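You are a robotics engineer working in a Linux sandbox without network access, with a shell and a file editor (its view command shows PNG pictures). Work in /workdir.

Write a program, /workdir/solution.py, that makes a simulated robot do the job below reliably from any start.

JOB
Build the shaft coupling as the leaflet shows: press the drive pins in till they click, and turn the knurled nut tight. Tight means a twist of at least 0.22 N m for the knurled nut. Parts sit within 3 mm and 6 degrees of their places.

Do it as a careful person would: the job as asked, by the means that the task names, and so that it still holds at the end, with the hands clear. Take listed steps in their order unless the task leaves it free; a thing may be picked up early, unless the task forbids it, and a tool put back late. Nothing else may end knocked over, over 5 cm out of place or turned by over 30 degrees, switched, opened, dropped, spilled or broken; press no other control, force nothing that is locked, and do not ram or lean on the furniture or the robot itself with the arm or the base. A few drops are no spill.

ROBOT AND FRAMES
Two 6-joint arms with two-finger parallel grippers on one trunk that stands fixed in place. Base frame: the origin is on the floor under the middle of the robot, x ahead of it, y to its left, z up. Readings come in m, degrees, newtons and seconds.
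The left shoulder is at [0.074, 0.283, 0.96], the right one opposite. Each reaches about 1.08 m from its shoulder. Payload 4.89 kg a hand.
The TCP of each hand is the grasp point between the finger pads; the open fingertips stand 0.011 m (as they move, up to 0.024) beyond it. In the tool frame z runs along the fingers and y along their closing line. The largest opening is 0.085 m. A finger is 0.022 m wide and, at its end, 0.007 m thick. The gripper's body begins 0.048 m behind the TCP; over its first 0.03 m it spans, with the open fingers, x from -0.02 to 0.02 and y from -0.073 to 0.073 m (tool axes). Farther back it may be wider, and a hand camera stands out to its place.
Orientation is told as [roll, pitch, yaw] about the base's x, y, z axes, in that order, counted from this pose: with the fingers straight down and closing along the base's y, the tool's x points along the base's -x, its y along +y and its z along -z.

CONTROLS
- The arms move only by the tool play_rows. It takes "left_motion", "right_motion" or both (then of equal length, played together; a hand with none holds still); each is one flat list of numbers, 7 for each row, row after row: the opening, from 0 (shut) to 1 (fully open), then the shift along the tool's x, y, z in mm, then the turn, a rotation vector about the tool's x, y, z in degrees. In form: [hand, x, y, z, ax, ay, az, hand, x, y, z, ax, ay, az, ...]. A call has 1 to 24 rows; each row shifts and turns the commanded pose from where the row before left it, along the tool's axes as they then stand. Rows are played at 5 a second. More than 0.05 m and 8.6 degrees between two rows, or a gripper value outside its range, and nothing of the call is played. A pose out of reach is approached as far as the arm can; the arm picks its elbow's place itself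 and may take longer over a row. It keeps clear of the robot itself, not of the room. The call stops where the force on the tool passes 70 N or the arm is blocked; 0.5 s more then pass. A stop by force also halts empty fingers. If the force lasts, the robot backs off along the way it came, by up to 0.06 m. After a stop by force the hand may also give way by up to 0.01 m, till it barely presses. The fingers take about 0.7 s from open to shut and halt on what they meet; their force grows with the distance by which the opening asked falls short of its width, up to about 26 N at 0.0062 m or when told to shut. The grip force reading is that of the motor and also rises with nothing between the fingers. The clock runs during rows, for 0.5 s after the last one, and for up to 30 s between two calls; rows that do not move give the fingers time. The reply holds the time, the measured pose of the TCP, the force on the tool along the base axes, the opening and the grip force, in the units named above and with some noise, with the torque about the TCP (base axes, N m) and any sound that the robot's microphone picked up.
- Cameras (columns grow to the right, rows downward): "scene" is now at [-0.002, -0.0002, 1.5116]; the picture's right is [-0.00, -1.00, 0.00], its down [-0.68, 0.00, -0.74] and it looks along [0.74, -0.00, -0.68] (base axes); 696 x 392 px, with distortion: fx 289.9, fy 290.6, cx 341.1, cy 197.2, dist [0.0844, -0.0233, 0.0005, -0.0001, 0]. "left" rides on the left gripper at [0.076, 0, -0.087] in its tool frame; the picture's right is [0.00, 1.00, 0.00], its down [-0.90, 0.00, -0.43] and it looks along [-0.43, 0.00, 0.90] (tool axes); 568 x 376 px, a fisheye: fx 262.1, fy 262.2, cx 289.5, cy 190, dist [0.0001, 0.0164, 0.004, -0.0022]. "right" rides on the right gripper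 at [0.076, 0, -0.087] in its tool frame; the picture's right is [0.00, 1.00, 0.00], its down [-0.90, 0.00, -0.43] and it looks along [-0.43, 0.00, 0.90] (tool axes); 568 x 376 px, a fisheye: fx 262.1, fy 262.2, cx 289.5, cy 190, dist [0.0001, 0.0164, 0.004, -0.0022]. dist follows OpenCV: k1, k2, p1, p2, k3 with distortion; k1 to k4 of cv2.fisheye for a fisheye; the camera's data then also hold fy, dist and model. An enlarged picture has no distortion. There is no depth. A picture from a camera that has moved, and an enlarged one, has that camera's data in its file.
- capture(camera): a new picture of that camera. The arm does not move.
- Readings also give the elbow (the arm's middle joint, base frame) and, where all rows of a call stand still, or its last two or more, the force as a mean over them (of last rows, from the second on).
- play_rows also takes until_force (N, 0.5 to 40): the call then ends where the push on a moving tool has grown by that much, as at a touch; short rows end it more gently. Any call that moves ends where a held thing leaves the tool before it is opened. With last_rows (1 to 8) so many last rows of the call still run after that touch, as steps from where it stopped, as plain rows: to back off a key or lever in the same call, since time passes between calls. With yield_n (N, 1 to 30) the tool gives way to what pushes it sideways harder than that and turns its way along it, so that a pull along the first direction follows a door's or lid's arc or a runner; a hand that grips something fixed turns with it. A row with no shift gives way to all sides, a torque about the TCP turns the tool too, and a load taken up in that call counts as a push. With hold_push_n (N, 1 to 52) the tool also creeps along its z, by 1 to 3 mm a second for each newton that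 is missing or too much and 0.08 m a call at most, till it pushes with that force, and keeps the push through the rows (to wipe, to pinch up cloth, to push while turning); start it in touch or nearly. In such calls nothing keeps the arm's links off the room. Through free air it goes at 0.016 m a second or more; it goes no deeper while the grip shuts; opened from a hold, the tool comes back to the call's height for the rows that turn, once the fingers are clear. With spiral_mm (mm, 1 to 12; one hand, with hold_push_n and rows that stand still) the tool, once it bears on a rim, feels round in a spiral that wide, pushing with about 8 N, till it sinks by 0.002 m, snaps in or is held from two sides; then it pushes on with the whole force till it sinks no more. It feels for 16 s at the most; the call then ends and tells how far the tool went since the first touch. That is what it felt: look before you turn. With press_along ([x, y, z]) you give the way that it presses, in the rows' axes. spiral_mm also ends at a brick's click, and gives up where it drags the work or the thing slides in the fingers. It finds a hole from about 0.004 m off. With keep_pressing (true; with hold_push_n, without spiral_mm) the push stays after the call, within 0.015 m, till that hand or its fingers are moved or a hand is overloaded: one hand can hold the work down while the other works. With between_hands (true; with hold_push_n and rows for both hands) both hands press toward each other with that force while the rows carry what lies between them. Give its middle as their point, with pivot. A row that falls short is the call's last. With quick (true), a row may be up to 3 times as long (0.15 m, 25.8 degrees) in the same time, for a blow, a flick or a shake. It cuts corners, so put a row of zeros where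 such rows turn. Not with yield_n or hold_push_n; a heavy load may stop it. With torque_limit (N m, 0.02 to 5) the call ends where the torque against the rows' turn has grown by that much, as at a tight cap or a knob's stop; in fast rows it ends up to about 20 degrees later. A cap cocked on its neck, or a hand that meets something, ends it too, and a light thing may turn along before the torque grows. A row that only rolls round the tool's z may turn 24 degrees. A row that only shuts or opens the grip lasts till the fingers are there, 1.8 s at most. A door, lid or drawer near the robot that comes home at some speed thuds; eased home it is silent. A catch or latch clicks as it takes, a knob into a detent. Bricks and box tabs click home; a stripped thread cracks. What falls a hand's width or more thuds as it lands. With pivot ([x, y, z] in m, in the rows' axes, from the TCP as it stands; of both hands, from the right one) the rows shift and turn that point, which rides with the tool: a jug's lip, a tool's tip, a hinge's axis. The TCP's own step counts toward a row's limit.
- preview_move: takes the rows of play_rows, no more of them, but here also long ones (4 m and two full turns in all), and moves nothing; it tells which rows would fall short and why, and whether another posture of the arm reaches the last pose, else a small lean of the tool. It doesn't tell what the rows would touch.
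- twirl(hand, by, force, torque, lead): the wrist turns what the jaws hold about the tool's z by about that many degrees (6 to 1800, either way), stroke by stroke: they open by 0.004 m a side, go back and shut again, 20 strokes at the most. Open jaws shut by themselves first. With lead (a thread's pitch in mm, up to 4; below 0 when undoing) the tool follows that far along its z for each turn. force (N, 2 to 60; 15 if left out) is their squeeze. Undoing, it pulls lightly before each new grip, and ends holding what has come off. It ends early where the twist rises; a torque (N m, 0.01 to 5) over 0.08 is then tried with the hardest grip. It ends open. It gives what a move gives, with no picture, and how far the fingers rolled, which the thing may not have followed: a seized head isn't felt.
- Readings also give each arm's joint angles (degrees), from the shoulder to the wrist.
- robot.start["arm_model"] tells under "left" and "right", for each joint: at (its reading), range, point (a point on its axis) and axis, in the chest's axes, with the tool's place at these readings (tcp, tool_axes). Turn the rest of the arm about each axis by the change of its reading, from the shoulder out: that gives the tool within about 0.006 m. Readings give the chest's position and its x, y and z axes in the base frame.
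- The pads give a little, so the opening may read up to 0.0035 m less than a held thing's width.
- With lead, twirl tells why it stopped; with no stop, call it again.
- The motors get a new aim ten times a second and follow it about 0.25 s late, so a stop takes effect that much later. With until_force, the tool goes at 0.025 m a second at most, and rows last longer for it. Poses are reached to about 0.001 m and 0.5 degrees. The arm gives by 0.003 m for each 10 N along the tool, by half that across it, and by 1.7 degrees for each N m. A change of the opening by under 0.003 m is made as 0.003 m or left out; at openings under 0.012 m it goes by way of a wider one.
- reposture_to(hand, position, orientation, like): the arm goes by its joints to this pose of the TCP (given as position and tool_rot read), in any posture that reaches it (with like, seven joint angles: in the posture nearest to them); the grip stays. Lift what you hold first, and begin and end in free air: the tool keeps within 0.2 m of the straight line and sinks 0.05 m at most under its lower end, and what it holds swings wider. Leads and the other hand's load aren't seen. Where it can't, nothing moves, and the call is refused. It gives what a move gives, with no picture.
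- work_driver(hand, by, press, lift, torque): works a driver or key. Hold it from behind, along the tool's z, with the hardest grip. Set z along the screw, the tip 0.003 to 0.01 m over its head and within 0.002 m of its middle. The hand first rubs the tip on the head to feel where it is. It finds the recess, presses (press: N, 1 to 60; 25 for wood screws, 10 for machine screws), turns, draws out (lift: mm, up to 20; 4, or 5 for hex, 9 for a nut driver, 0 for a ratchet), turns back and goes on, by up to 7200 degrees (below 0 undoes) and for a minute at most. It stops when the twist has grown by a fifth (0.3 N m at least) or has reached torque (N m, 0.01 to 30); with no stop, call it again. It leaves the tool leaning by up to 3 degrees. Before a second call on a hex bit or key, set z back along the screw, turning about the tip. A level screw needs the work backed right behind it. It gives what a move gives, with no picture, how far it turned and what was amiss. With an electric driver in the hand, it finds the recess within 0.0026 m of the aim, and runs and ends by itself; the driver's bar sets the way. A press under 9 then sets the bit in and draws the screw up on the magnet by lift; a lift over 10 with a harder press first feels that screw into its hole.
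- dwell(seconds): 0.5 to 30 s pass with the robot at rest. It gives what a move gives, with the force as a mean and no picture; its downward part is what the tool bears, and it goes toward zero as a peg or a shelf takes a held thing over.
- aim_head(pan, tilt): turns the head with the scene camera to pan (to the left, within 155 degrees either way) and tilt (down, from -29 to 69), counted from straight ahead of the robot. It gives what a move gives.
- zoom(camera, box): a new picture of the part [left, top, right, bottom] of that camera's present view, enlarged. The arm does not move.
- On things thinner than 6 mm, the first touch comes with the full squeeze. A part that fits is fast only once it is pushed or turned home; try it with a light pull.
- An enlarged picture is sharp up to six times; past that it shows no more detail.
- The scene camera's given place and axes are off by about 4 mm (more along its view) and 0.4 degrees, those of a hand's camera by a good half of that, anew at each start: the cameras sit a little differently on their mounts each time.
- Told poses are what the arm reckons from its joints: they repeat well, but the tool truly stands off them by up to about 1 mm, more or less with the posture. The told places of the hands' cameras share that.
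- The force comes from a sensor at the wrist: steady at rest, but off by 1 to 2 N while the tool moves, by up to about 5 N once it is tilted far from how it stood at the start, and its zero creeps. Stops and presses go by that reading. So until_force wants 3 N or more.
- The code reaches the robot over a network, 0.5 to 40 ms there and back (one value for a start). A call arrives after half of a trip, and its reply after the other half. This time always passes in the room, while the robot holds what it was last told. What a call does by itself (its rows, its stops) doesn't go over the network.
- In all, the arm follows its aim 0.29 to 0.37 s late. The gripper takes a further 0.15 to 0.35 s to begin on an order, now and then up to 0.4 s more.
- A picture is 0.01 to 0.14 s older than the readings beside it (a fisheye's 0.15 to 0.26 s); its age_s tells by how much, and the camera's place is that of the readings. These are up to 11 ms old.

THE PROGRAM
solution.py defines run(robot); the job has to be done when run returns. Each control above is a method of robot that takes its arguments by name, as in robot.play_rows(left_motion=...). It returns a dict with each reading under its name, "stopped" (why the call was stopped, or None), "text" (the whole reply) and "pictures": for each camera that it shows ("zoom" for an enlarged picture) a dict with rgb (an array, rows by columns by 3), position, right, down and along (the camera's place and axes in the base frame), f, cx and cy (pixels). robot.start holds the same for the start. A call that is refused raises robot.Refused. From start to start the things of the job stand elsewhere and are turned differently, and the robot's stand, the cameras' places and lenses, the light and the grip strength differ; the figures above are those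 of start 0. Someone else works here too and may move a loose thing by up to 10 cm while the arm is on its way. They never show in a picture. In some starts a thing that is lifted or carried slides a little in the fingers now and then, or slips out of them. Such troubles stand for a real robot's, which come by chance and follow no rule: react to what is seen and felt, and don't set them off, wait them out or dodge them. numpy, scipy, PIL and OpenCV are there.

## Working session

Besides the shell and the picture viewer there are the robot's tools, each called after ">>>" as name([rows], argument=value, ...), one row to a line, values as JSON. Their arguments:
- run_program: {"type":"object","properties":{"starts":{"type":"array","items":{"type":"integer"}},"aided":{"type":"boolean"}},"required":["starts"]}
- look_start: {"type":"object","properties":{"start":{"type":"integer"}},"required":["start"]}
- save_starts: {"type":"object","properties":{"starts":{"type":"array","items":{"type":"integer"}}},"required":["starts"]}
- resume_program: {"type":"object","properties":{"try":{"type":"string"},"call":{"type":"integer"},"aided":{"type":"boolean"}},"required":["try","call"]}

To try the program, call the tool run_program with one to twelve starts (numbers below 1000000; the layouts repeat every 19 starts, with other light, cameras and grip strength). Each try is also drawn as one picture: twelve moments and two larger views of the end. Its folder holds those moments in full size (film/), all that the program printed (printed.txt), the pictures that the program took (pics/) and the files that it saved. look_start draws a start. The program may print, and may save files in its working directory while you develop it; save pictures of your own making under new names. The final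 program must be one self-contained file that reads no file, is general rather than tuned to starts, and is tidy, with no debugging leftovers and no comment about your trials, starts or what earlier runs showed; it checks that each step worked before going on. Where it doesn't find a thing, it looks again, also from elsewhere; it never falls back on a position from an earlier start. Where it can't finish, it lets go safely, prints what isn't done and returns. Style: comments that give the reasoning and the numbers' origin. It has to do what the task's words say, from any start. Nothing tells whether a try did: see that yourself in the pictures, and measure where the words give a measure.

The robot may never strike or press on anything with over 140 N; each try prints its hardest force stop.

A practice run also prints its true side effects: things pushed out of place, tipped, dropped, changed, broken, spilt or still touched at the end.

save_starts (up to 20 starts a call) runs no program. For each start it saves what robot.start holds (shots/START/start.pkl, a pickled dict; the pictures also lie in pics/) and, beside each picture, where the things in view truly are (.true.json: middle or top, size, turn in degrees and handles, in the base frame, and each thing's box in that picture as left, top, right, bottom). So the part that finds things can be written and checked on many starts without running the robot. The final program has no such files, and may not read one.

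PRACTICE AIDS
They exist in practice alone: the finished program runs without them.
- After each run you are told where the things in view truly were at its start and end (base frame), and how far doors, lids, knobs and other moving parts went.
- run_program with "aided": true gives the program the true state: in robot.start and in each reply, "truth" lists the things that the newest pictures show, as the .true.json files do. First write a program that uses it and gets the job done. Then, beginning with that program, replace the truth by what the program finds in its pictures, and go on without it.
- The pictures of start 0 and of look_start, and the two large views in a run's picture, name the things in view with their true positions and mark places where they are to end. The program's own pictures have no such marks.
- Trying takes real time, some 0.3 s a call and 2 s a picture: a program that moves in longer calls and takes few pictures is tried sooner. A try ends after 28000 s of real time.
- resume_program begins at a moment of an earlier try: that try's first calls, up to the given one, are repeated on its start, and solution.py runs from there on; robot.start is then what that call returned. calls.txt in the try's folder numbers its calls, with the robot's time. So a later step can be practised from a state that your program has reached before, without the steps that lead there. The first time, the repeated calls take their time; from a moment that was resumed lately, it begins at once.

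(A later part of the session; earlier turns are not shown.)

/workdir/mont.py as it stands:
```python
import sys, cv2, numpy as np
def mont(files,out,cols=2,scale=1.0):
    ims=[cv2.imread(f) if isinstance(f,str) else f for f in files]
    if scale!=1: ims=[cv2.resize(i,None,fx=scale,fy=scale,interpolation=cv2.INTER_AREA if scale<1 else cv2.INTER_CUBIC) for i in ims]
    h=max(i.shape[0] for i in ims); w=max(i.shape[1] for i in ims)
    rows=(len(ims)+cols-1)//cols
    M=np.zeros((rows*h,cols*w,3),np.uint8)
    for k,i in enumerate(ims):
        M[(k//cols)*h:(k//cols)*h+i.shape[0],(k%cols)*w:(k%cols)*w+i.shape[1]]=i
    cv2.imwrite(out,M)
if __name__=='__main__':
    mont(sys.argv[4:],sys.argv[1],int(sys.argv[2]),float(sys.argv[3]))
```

>>> run_program(starts=[420,421,423,425,429,432,434,436], aided=true)

```text
start 420: the program ran to its end; ended at 995 s after 493 calls; force stops 0; side effects: none; picture: runs/030_start420/film.png
truly, at the start (base frame, m): rubber bush middle [0.674, 0.058, 0.751], turned -47.0 degrees; rubber bush middle [0.991, 0.139, 0.751], turned -115.0 degrees; rubber bush middle [0.737, 0.077, 0.751], turned -88.0 degrees; rubber bush middle [0.809, 0.259, 0.751], turned -140.0 degrees; rubber bush middle [0.91, -0.108, 0.751], turned 87.0 degrees; rubber bush middle [0.912, 0.099, 0.751], turned 141.0 degrees; spacer ring middle [0.846, -0.425, 0.745], turned -58.0 degrees; hub flange middle [0.876, -0.275, 0.758], turned -99.0 degrees; collared bush middle [0.62, -0.136, 0.759], turned 57.0 degrees; thick washer middle [0.717, -0.363, 0.744], turned -26.0 degrees; drive pin middle [0.617, -0.069, 0.76], turned -82.0 degrees; drive pin middle [0.865, 0.253, 0.76], turned 107.0 degrees; drive pin middle [0.687, -0.217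, 0.76], turned 60.0 degrees; drive pin middle [0.662, 0.242, 0.76], turned 71.0 degrees; drive pin middle [0.936, -0.005, 0.76], turned -24.0 degrees; drive pin middle [0.667, 0.337, 0.76], turned -112.0 degrees
truly, at the end (base frame, m): rubber bush middle [0.818, -0.079, 0.777], turned -142.0 degrees; rubber bush middle [0.741, -0.122, 0.777], turned -131.0 degrees; rubber bush middle [0.779, -0.144, 0.777], turned -55.0 degrees; rubber bush middle [0.742, -0.078, 0.777], turned 163.0 degrees; rubber bush middle [0.817, -0.122, 0.777], turned 40.0 degrees; rubber bush middle [0.78, -0.056, 0.777], turned 48.0 degrees; spacer ring middle [0.78, -0.1, 0.767], turned -43.0 degrees; hub flange middle [0.78, -0.101, 0.79], turned -91.0 degrees; collared bush middle [0.78, -0.1, 0.797], turned 55.0 degrees; thick washer middle [0.779, -0.1, 0.82], turned -12.0 degrees; drive pin middle [0.78, -0.144, 0.77], turned -72.0 degrees; drive pin middle [0.742, -0.078, 0.77], turned 105.0 degrees; drive pin middle [0.818, -0.122, 0.77], turned 100.0 degrees; drive pin middle [0.818, -0.078, 0.77], turned 115.0 degrees; drive pin middle [0.742, -0.122, 0.77], turned -24.0 degrees; drive pin middle [0.78, -0.056, 0.77], turned -157.0 degrees
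A drive pin has left the fingers; looking for it.
A rubber bush is not where it was seen; looking round.
A spacer ring has left the fingers; looking for it.
A knurled nut has left the fingers; looking for it.
The coupling is built, and its nut has been turned to 0.33 N m.

start 421: the program ran to its end; ended at 1120 s after 548 calls; force stops 0; side effects: none; picture: runs/030_start421/film.png
truly, at the start (base frame, m): rubber bush middle [0.689, 0.102, 0.751], turned 64.0 degrees; rubber bush middle [0.637, 0.031, 0.751], turned 65.0 degrees; rubber bush middle [0.881, 0.083, 0.751], turned -39.0 degrees; rubber bush middle [0.881, -0.03, 0.751], turned -155.0 degrees; rubber bush middle [0.642, -0.014, 0.751], turned 63.0 degrees; rubber bush middle [0.961, -0.111, 0.751], turned -150.0 degrees; spacer ring middle [0.73, -0.208, 0.745], turned 27.0 degrees; hub flange middle [0.874, -0.246, 0.758], turned -4.0 degrees; collared bush middle [0.746, -0.309, 0.759], turned -57.0 degrees; thick washer middle [0.666, -0.277, 0.744], turned 163.0 degrees; drive pin middle [0.93, -0.02, 0.76], turned -137.0 degrees; drive pin middle [0.913, 0.02, 0.748], turned 89.0 degrees; drive pin middle [0.956, 0.194, 0.76], turned 170.0 degrees; drive pin middle [0.914, 0.265, 0.76], turned -3.0 degrees; drive pin middle [0.779, 0.094, 0.747], turned 160.0 degrees; drive pin middle [0.743, 0.297, 0.76], turned 174.0 degrees
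truly, at the end (base frame, m): rubber bush middle [0.818, -0.028, 0.777], turned 45.0 degrees; rubber bush middle [0.741, -0.028, 0.777], turned 75.0 degrees; rubber bush middle [0.78, -0.006, 0.777], turned -53.0 degrees; rubber bush middle [0.818, -0.072, 0.777], turned 172.0 degrees; rubber bush middle [0.78, -0.094, 0.777], turned 73.0 degrees; rubber bush middle [0.742, -0.072, 0.777], turned -162.0 degrees; spacer ring middle [0.804, -0.38, 0.758], turned 33.0 degrees; hub flange middle [0.874, -0.246, 0.758], turned -4.0 degrees; collared bush middle [0.746, -0.309, 0.759], turned -57.0 degrees; thick washer middle [0.666, -0.277, 0.744], turned 163.0 degrees; drive pin middle [0.742, -0.028, 0.77], turned -137.0 degrees; drive pin middle [0.742, -0.072, 0.77], turned 42.0 degrees; drive pin middle [0.78, -0.006, 0.77], turned 126.0 degrees; drive pin middle [0.818, -0.028, 0.77], turned -94.0 degrees; drive pin middle [0.818, -0.072, 0.77], turned 146.0 degrees; drive pin middle [0.78, -0.094, 0.77], turned 144.0 degrees
A drive pin has left the fingers; looking for it.
A rubber bush has left the fingers; looking for it.
A rubber bush is not where it was seen; looking round.
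A rubber bush is not where it was seen; looking round.
A rubber bush is not home; pushing it down.
A rubber bush has left the fingers; looking for it.
A spacer ring has left the fingers; looking for it.
A spacer ring is not where it was seen; looking round.
Stopped: Unfinished('there is no clear way for the arm')
Not done: 1 x spacer ring, 1 x hub flange, 1 x collared bush, 1 x thick washer, 1 x knurled nut

start 423: the program ran to its end; ended at 929 s after 474 calls; force stops 0; side effects: none; picture: runs/030_start423/film.png
truly, at the start (base frame, m): rubber bush middle [0.621, 0.007, 0.751], turned -76.0 degrees; rubber bush middle [0.62, 0.057, 0.751], turned -73.0 degrees; rubber bush middle [0.911, -0.046, 0.751], turned -106.0 degrees; rubber bush middle [0.815, 0.183, 0.751], turned 101.0 degrees; rubber bush middle [0.736, 0.322, 0.751], turned 130.0 degrees; rubber bush middle [0.932, 0.166, 0.751], turned -67.0 degrees; spacer ring middle [0.819, -0.368, 0.745], turned -157.0 degrees; hub flange middle [0.792, -0.188, 0.758], turned -108.0 degrees; collared bush middle [0.65, -0.252, 0.759], turned -53.0 degrees; thick washer middle [0.669, -0.331, 0.744], turned 92.0 degrees; drive pin middle [0.601, 0.184, 0.76], turned 88.0 degrees; drive pin middle [0.935, 0.1, 0.76], turned 46.0 degrees; drive pin middle [0.64, 0.232, 0.76], turned -91.0 degrees; drive pin middle [0.645, 0.429, 0.76], turned -165.0 degrees; drive pin middle [0.669, 0.022, 0.76], turned -82.0 degrees; drive pin middle [0.643, 0.379, 0.76], turned 162.0 degrees
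truly, at the end (base frame, m): rubber bush middle [0.78, 0.006, 0.777], turned -72.0 degrees; rubber bush middle [0.78, 0.094, 0.777], turned -121.0 degrees; rubber bush middle [0.742, 0.028, 0.777], turned -106.0 degrees; rubber bush middle [0.818, 0.072, 0.777], turned -68.0 degrees; rubber bush middle [0.818, 0.028, 0.777], turned 116.0 degrees; rubber bush middle [0.742, 0.072, 0.777], turned -132.0 degrees; spacer ring middle [0.786, 0.028, 0.78], turned 163.0 degrees; hub flange middle [0.792, -0.188, 0.758], turned -108.0 degrees; collared bush middle [0.65, -0.252, 0.759], turned -53.0 degrees; thick washer middle [0.669, -0.331, 0.744], turned 92.0 degrees; drive pin middle [0.742, 0.028, 0.77], turned 88.0 degrees; drive pin middle [0.742, 0.072, 0.77], turned 46.0 degrees; drive pin middle [0.78, 0.006, 0.77], turned -175.0 degrees; drive pin middle [0.818, 0.028, 0.77], turned 164.0 degrees; drive pin middle [0.78, 0.094, 0.77], turned -82.0 degrees; drive pin middle [0.818, 0.072, 0.77], turned 178.0 degrees
A drive pin has left the fingers; looking for it.
A rubber bush has left the fingers; looking for it.
A rubber bush has left the fingers; looking for it.
A spacer ring has left the fingers; looking for it.
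Stopped: Unfinished('no spacer ring is to be seen where a hand can take it')
Not done: 1 x spacer ring, 1 x hub flange, 1 x collared bush, 1 x thick washer, 1 x knurled nut

start 425: the program ran to its end; ended at 1324 s after 651 calls; force stops 0; side effects: none; picture: runs/030_start425/film.png
truly, at the start (base frame, m): rubber bush middle [0.592, 0.111, 0.751], turned -92.0 degrees; rubber bush middle [0.648, 0.063, 0.751], turned -56.0 degrees; rubber bush middle [0.702, 0.089, 0.751], turned 11.0 degrees; rubber bush middle [0.707, 0.163, 0.751], turned 75.0 degrees; rubber bush middle [0.958, -0.051, 0.751], turned 142.0 degrees; rubber bush middle [0.84, 0.359, 0.751], turned 11.0 degrees; spacer ring middle [0.614, -0.147, 0.745], turned 114.0 degrees; hub flange middle [0.891, -0.237, 0.758], turned -166.0 degrees; collared bush middle [0.661, -0.212, 0.759], turned 18.0 degrees; thick washer middle [0.644, -0.469, 0.744], turned -6.0 degrees; drive pin middle [0.829, 0.097, 0.76], turned -53.0 degrees; drive pin middle [0.747, 0.294, 0.76], turned -91.0 degrees; drive pin middle [0.62, 0.244, 0.76], turned 165.0 degrees; drive pin middle [0.914, 0.155, 0.76], turned 60.0 degrees; drive pin middle [0.744, 0.092, 0.76], turned -122.0 degrees; drive pin middle [0.956, 0.238, 0.76], turned -81.0 degrees
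truly, at the end (base frame, m): rubber bush middle [0.781, -0.094, 0.777], turned -93.0 degrees; rubber bush middle [0.818, -0.072, 0.777], turned 20.0 degrees; rubber bush middle [0.818, -0.028, 0.777], turned 73.0 degrees; rubber bush middle [0.78, -0.006, 0.777], turned 2.0 degrees; rubber bush middle [0.742, -0.072, 0.777], turned 139.0 degrees; rubber bush middle [0.742, -0.028, 0.777], turned -16.0 degrees; spacer ring middle [0.78, -0.05, 0.767], turned 142.0 degrees; hub flange middle [0.78, -0.05, 0.79], turned -150.0 degrees; collared bush middle [0.78, -0.05, 0.797], turned 33.0 degrees; thick washer middle [0.78, -0.05, 0.82], turned 29.0 degrees; drive pin middle [0.78, -0.094, 0.77], turned -9.0 degrees; drive pin middle [0.78, -0.006, 0.77], turned -121.0 degrees; drive pin middle [0.742, -0.028, 0.77], turned 180.0 degrees; drive pin middle [0.818, -0.028, 0.77], turned 106.0 degrees; drive pin middle [0.818, -0.072, 0.77], turned 140.0 degrees; drive pin middle [0.742, -0.072, 0.77], turned -140.0 degrees
A drive pin has left the fingers; looking for it.
A drive pin has left the fingers; looking for it.
A rubber bush is not home; pushing it down.
A rubber bush is not where it was seen; looking round.
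A hub flange has left the fingers; looking for it.
A thick washer has left the fingers; looking for it.
A thick washer is not where it was seen; looking round.
The coupling is built, and its nut has been turned to 0.33 N m.

start 429: the program ran to its end; ended at 1652 s after 657 calls; force stops 0; side effects: none; picture: runs/030_start429/film.png
truly, at the start (base frame, m): rubber bush middle [0.645, 0.161, 0.751], turned 48.0 degrees; rubber bush middle [0.846, 0.25, 0.751], turned -111.0 degrees; rubber bush middle [1.024, 0.352, 0.751], turned -8.0 degrees; rubber bush middle [0.976, 0.332, 0.751], turned -54.0 degrees; rubber bush middle [0.685, 0.094, 0.751], turned 101.0 degrees; rubber bush middle [0.692, 0.396, 0.751], turned -178.0 degrees; spacer ring middle [0.786, -0.044, 0.745], turned -22.0 degrees; hub flange middle [0.927, -0.118, 0.758], turned -22.0 degrees; collared bush middle [0.999, 0.111, 0.759], turned -114.0 degrees; thick washer middle [0.664, -0.151, 0.744], turned -11.0 degrees; drive pin middle [0.747, 0.376, 0.76], turned 108.0 degrees; drive pin middle [0.723, 0.239, 0.76], turned -8.0 degrees; drive pin middle [0.688, 0.168, 0.76], turned 128.0 degrees; drive pin middle [0.782, 0.281, 0.76], turned -6.0 degrees; drive pin middle [0.704, 0.326, 0.76], turned -38.0 degrees; drive pin middle [0.919, 0.516, 0.76], turned -68.0 degrees
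truly, at the end (base frame, m): rubber bush middle [0.826, 0.06, 0.777], turned 109.0 degrees; rubber bush middle [0.826, 0.148, 0.777], turned -128.0 degrees; rubber bush middle [0.788, 0.082, 0.777], turned 34.0 degrees; rubber bush middle [0.864, 0.083, 0.777], turned 50.0 degrees; rubber bush middle [0.864, 0.126, 0.777], turned 136.0 degrees; rubber bush middle [0.788, 0.126, 0.777], turned -137.0 degrees; spacer ring middle [0.826, 0.104, 0.767], turned 51.0 degrees; hub flange middle [0.826, 0.104, 0.79], turned 29.0 degrees; collared bush middle [0.826, 0.104, 0.797], turned -45.0 degrees; thick washer middle [0.826, 0.105, 0.82], turned 55.0 degrees; drive pin middle [0.788, 0.082, 0.77], turned 155.0 degrees; drive pin middle [0.827, 0.06, 0.77], turned 52.0 degrees; drive pin middle [0.825, 0.148, 0.77], turned -171.0 degrees; drive pin middle [0.864, 0.127, 0.77], turned 40.0 degrees; drive pin middle [0.864, 0.083, 0.77], turned -22.0 degrees; drive pin middle [0.788, 0.126, 0.77], turned 19.0 degrees
A drive pin has left the fingers; looking for it.
A drive pin has left the fingers; looking for it.
A rubber bush is not where it was seen; looking round.
A hub flange has left the fingers; looking for it.
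A collared bush has left the fingers; looking for it.
A thick washer has left the fingers; looking for it.
A knurled nut has left the fingers; looking for it.
A knurled nut is not where it was seen; looking round.
A knurled nut has left the fingers; looking for it.
A knurled nut has left the fingers; looking for it.
The coupling is built, and its nut has been turned to 0.33 N m.

start 432: the program ran to its end; ended at 1321 s after 631 calls; force stops 0; side effects: none; picture: runs/030_start432/film.png
truly, at the start (base frame, m): rubber bush middle [0.83, 0.316, 0.751], turned -100.0 degrees; rubber bush middle [0.77, 0.221, 0.751], turned 125.0 degrees; rubber bush middle [0.691, 0.053, 0.751], turned -178.0 degrees; rubber bush middle [0.675, 0.25, 0.751], turned 66.0 degrees; rubber bush middle [1.013, 0.224, 0.751], turned -16.0 degrees; rubber bush middle [0.991, 0.002, 0.751], turned 76.0 degrees; spacer ring middle [0.782, 0.153, 0.745], turned -27.0 degrees; hub flange middle [0.909, -0.345, 0.758], turned 151.0 degrees; collared bush middle [0.855, -0.203, 0.759], turned 160.0 degrees; thick washer middle [0.697, -0.303, 0.744], turned -16.0 degrees; drive pin middle [0.723, -0.008, 0.76], turned -36.0 degrees; drive pin middle [0.984, 0.183, 0.76], turned 129.0 degrees; drive pin middle [0.759, 0.31, 0.76], turned -162.0 degrees; drive pin middle [0.667, 0.187, 0.76], turned 166.0 degrees; drive pin middle [0.686, 0.008, 0.76], turned -85.0 degrees; drive pin middle [0.81, 0.09, 0.76], turned 34.0 degrees
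truly, at the end (base frame, m): rubber bush middle [0.83, -0.094, 0.777], turned -47.0 degrees; rubber bush middle [0.792, -0.072, 0.777], turned 64.0 degrees; rubber bush middle [0.868, -0.072, 0.777], turned 48.0 degrees; rubber bush middle [0.83, -0.006, 0.777], turned 45.0 degrees; rubber bush middle [0.792, -0.028, 0.777], turned -31.0 degrees; rubber bush middle [0.868, -0.028, 0.777], turned -7.0 degrees; spacer ring middle [0.83, -0.05, 0.767], turned -75.0 degrees; hub flange middle [0.83, -0.05, 0.79], turned 149.0 degrees; collared bush middle [0.83, -0.05, 0.797], turned 175.0 degrees; thick washer middle [0.83, -0.05, 0.82], turned -9.0 degrees; drive pin middle [0.868, -0.028, 0.77], turned -142.0 degrees; drive pin middle [0.792, -0.072, 0.77], turned 116.0 degrees; drive pin middle [0.792, -0.028, 0.77], turned -163.0 degrees; drive pin middle [0.83, -0.006, 0.77], turned 121.0 degrees; drive pin middle [0.868, -0.072, 0.77], turned -55.0 degrees; drive pin middle [0.83, -0.094, 0.77], turned 34.0 degrees
A drive pin has left the fingers; looking for it.
A rubber bush has left the fingers; looking for it.
A rubber bush has left the fingers; looking for it.
A thick washer has left the fingers; looking for it.
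A knurled nut has left the fingers; looking for it.
The coupling is built, and its nut has been turned to 0.33 N m.

start 434: the program ran to its end; ended at 1161 s after 534 calls; force stops 0; side effects: none; picture: runs/030_start434/film.png
truly, at the start (base frame, m): rubber bush middle [0.726, 0.357, 0.751], turned -33.0 degrees; rubber bush middle [0.666, 0.175, 0.751], turned -28.0 degrees; rubber bush middle [0.648, 0.004, 0.751], turned -44.0 degrees; rubber bush middle [0.651, 0.355, 0.751], turned 66.0 degrees; rubber bush middle [0.652, 0.055, 0.751], turned -97.0 degrees; rubber bush middle [0.926, 0.118, 0.751], turned -154.0 degrees; spacer ring middle [0.716, -0.217, 0.745], turned 112.0 degrees; hub flange middle [0.868, -0.262, 0.758], turned 78.0 degrees; collared bush middle [0.634, -0.066, 0.759], turned -170.0 degrees; thick washer middle [0.735, -0.286, 0.744], turned 56.0 degrees; drive pin middle [0.919, 0.228, 0.76], turned 99.0 degrees; drive pin middle [0.844, -0.091, 0.764], turned 25.0 degrees; drive pin middle [0.82, 0.376, 0.76], turned -174.0 degrees; drive pin middle [0.725, 0.217, 0.76], turned -30.0 degrees; drive pin middle [0.799, 0.155, 0.76], turned 6.0 degrees; knurled nut middle [0.753, -0.423, 0.748], turned 118.0 degrees
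truly, at the end (base frame, m): rubber bush middle [0.78, -0.044, 0.777], turned -97.0 degrees; rubber bush middle [0.818, 0.022, 0.777], turned -83.0 degrees; rubber bush middle [0.818, -0.022, 0.777], turned 54.0 degrees; rubber bush middle [0.78, 0.044, 0.777], turned 8.0 degrees; rubber bush middle [0.742, -0.022, 0.777], turned -112.0 degrees; rubber bush middle [0.742, 0.022, 0.777], turned -165.0 degrees; spacer ring middle [0.78, 0.0, 0.767], turned 96.0 degrees; hub flange middle [0.78, -0.001, 0.79], turned 91.0 degrees; collared bush middle [0.78, 0.0, 0.797], turned -168.0 degrees; thick washer middle [0.781, 0.0, 0.82], turned 71.0 degrees; drive pin middle [0.78, -0.044, 0.77], turned 53.0 degrees; drive pin middle [0.78, 0.044, 0.77], turned 155.0 degrees; drive pin middle [0.818, -0.022, 0.77], turned 99.0 degrees; drive pin middle [0.742, 0.022, 0.77], turned 155.0 degrees; drive pin middle [0.742, -0.022, 0.77], turned -105.0 degrees; drive pin middle [0.818, 0.022, 0.77], turned -25.0 degrees
A hub flange has left the fingers; looking for it.
The coupling is built, and its nut has been turned to 0.33 N m.

start 436: the program ran to its end; ended at 1215 s after 550 calls; force stops 0; side effects: none; picture: runs/030_start436/film.png
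truly, at the start (base frame, m): rubber bush middle [0.687, 0.273, 0.751], turned -63.0 degrees; rubber bush middle [0.883, 0.381, 0.751], turned -60.0 degrees; rubber bush middle [0.683, 0.063, 0.751], turned 125.0 degrees; rubber bush middle [0.68, 0.154, 0.751], turned -92.0 degrees; rubber bush middle [0.777, 0.341, 0.751], turned -1.0 degrees; rubber bush middle [1.004, 0.277, 0.751], turned 15.0 degrees; spacer ring middle [0.823, -0.465, 0.745], turned 134.0 degrees; hub flange middle [0.855, -0.34, 0.758], turned 89.0 degrees; collared bush middle [0.684, -0.25, 0.759], turned 130.0 degrees; thick washer middle [0.876, -0.212, 0.744], turned 107.0 degrees; drive pin middle [0.903, 0.037, 0.764], turned 67.0 degrees; drive pin middle [0.768, 0.124, 0.76], turned 17.0 degrees; drive pin middle [0.948, -0.02, 0.76], turned -153.0 degrees; drive pin middle [0.711, 0.229, 0.76], turned -43.0 degrees; drive pin middle [0.85, 0.087, 0.747], turned -179.0 degrees; drive pin middle [0.755, 0.265, 0.76], turned -42.0 degrees
truly, at the end (base frame, m): rubber bush middle [0.831, -0.094, 0.777], turned -60.0 degrees; rubber bush middle [0.83, -0.006, 0.777], turned -172.0 degrees; rubber bush middle [0.869, -0.028, 0.777], turned 139.0 degrees; rubber bush middle [0.869, -0.072, 0.777], turned 172.0 degrees; rubber bush middle [0.792, -0.072, 0.777], turned -66.0 degrees; rubber bush middle [0.792, -0.028, 0.777], turned -8.0 degrees; spacer ring middle [0.83, -0.05, 0.767], turned 165.0 degrees; hub flange middle [0.831, -0.05, 0.79], turned 91.0 degrees; collared bush middle [0.83, -0.05, 0.797], turned 144.0 degrees; thick washer middle [0.83, -0.051, 0.82], turned 123.0 degrees; drive pin middle [0.83, -0.006, 0.77], turned 38.0 degrees; drive pin middle [0.868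, -0.072, 0.77], turned -27.0 degrees; drive pin middle [0.792, -0.072, 0.77], turned -152.0 degrees; drive pin middle [0.868, -0.028, 0.77], turned -72.0 degrees; drive pin middle [0.792, -0.028, 0.77], turned 117.0 degrees; drive pin middle [0.83, -0.094, 0.77], turned -71.0 degrees
A hub flange has left the fingers; looking for it.
The coupling is built, and its nut has been turned to 0.33 N m.
```

```bash
cd /workdir; sed -n '/== spacer/,$p' runs/030_start421/log.txt | grep -v "coupling 0\.[5-9]" | cut -c1-190 | head -50; echo; sed -n '/== spacer/,$p' runs/030_start423/log.txt | grep -v "coupling 0\.[5-9]" | cut -c1-200 | head -24; ls runs/030_start423/v04*.jpg | tail -18 | xargs -n1 basename | tr '\n' ' '; ls runs/030_start421/v05*.jpg | xargs -n1 basename | tr '\n' ' '
```

```text
[477 888s] == spacer ring right tilt 0 cost 6.0 [ 0.731 -0.207  0.745] 
[479 894s] sight known 0.93 [ 0.73  -0.207  0.745] [0. 0. 1.]
[479 894s] seen [-0.3 -0.   0.1] ('err', array([0.4, 1.1, 0.3]))
[483 901s] gripped 0.0381 24.4 [-0.3  0.   0.1] [-0.2 -0.3 -0.2]
[485 905s] INJECT spacer ring [-0.008 -0.022  0.09 ]
[486 906s] LOST at [ 0.781 -0.049  0.877]
[491 914s] around [0, 0, 0, 1, 1, 1, 1] [] strange []
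[501 922s] stock 0.75 0.75 [-0.0006 -0.0001  0.    ] [0.  0.  0.2]
[501 922s] scene [0, 0, 0, 1, 1, 1, 1] [] strange []
[504 936s] inspect 0.11 [-0.6  0.  45.2]
[504 936s] find [0, 0, 1, 1, 1, 1, 1] [('spacer ring', array([ 0.772, -0.075,  0.776]), array([ 0.12, -0.69,  0.71]))] strange []
[506 968s] find [0, 0, 0, 1, 1, 1, 1] [] strange []
[508 980s] inspect 0.12 [ 0.5 -0.1 45. ]
[508 980s] find [0, 0, 1, 1, 1, 1, 1] [('spacer ring', array([ 0.771, -0.075,  0.78 ]), array([-0.64,  0.77, -0.08]))] strange []
[508 980s] == spacer ring right tilt -20 cost 14.8 [ 0.771 -0.075  0.78 ] SPOT [ 0.81  -0.38   0.759]
[510 1000s] not there
[511 1000s] around [0, 0, 0, 1, 1, 1, 1] [] strange [array([ 0.82, -0.11,  0.75]), array([0.85, 0.04, 0.75])]
[521 1020s] stock 0.75 0.75 [-0.001   0.0001  0.    ] [0.  0.  0.3]
[521 1020s] scene [0, 0, 0, 1, 1, 1, 1] [] strange []
[524 1035s] inspect 0.13 [-0.5 -0.  45.2]
[524 1035s] find [0, 0, 1, 1, 1, 1, 1] [('spacer ring', array([ 0.771, -0.075,  0.778]), array([ 0.17, -0.76,  0.63]))] strange []
[526 1053s] find [0, 0, 0, 1, 1, 1, 1] [] strange []
[528 1065s] inspect 0.13 [-0.5  0.  42.6]
[528 1065s] find [0, 0, 1, 1, 1, 1, 1] [('spacer ring', array([ 0.77 , -0.073,  0.781]), array([-0.43,  0.65,  0.62]))] strange []
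[528 1065s] == spacer ring right tilt -10 cost 14.5 [ 0.77  -0.073  0.781] SPOT [ 0.81  -0.38   0.759]
[530 1084s] sight known 0.77 [ 0.769 -0.073  0.781] [-0.44  0.67  0.6 ]
[530 1084s] seen [-0.1 -0.3 -0.1] ('err', array([-0.6,  2.6,  0.7]))
[534 1092s] gripped 0.0367 25.2 [ 0.2 -0.5  0.3] [ 0.5 -1.  -1. ]
[537 1098s] held 0.84 [ 2.  -0.1  0. ] [-0.2  4.  -0.1]
[540 1100s] held 0.86 [-0.7 -0.2  0.5] [-0.   0.1 -0. ]
[546 1108s] == spacer ring right tilt -50 cost 11.0 [ 0.805 -0.38   0.759] 
[546 1108s] Traceback (most recent call last):
  File "solution.py", line 2094, in run
    task()
    ~~~~^^
  File "solution.py", line 1488, in run
    self.advance(kind)
    ~~~~~~~~~~~~^^^^^^
  File "solution.py", line 2163, in advance
    return _advance(self, kind)
  File "solution.py", line 1786, in advance
    if self.pick(plan):
       ~~~~~~~~~^^^^^^
  File "solution.py", line 1813, in pick
    self.travel(arm, planner.hover(arm, plan.T, bench.things(but=[plan.part])))
    ~~~~~~~~~~~^^^^^^^^^^^^^^^^^^^^^^^^^^^^^^^^^^^^^^^^^^^^^^^^^^^^^^^^^^^^^^^^
  File "solution.py", line 1534, in travel
    if stopped := self.carry(arm, go):
                  ~~~~~~~~~~^^^^^^^^^
  File "solution.py", line 1542, in carry

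[408 691s] == spacer ring right tilt 0 cost 6.6 [ 0.821 -0.369  0.745] 
[412 706s] sight known 0.95 [ 0.82  -0.369  0.745] [0. 0. 1.]
[412 706s] seen [-0.5  0.4  0. ] ('err', array([ 1.2, -0.5, -0.1]))
[416 714s] gripped 0.0376 23.8 [-0.3 -0.2  0.3] [-0.2 -0.5 -0.8]
[418 720s] INJECT spacer ring [ 0.004 -0.047  0.088]
[419 721s] LOST at [0.78  0.05  0.878]
[424 730s] around [0, 0, 0, 1, 1, 1, 1] [] strange []
[434 738s] stock 0.78 0.78 [-0.0004 -0.0005  0.    ] [ 0.   0.  -0.2]
[434 738s] scene [0, 0, 0, 1, 1, 1, 1] [] strange []
[437 755s] inspect 0.14 [ 0.  -0.  43.6]
[437 755s] find [0, 0, 0, 1, 1, 1, 1] [] strange []
[441 784s] find [0, 0, 0, 1, 1, 1, 1] [] strange []
[443 801s] inspect 0.11 [-0.5  0.  42.2]
[443 801s] find [0, 0, 0, 1, 1, 1, 1] [] strange []
[445 824s] find [0, 0, 0, 1, 1, 1, 1] [] strange []
[448 843s] inspect 0.17 [ 0.1 -0.  43.7]
[448 843s] find [0, 0, 0, 1, 1, 1, 1] [] strange []
[450 866s] find [0, 0, 0, 1, 1, 1, 1] [] strange []
[452 879s] find [0, 0, 0, 1, 1, 1, 1] [] strange []
[454 882s] find [0, 0, 0, 1, 1, 1, 1] [] strange []
[456 886s] find [0, 0, 0, 1, 1, 1, 1] [] strange []
[458 890s] find [0, 0, 0, 1, 1, 1, 1] [] strange [array([ 1.09, -0.21,  0.75])]
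[460 894s] find [0, 0, 0, 1, 1, 1, 1] [] strange [array([ 1.09, -0.21,  0.75])]
[462 898s] find [0, 0, 0, 1, 1, 1, 1] [] strange [array([ 1.09, -0.21,  0.75]), array([0.75, 0.14, 0.75]), array([0.8 , 0.14, 0.75]), array([0.83, 0.14, 0.75])]
v0424_around.jpg v0434_scene.jpg v0437_find.jpg v0441_find.jpg v0443_find.jpg v0445_find.jpg v0448_find.jpg v0450_find.jpg v0452_find.jpg v0454_find.jpg v0456_find.jpg v0458_find.jpg v0460_find.jpg v0462_find.jpg v0466_find.jpg v0468_find.jpg v0470_find.jpg v0472_find.jpg v0501_scene.jpg v0504_find.jpg v0506_find.jpg v0508_find.jpg v0510_sight.jpg v0511_around.jpg v0521_scene.jpg v0524_find.jpg v0526_find.jpg v0528_find.jpg v0530_sight.jpg v0537_held.jpg v0540_held.jpg 
```

```bash
cd /workdir/runs && python3 /workdir/mont.py /workdir/tmp/m.png 3 1.0 030_start423/v0437_find.jpg 030_start423/v0443_find.jpg 030_start423/v0448_find.jpg 030_start421/v0504_find.jpg 030_start421/v0510_sight.jpg 030_start421/v0530_sight.jpg
```

```text
(no output)
```

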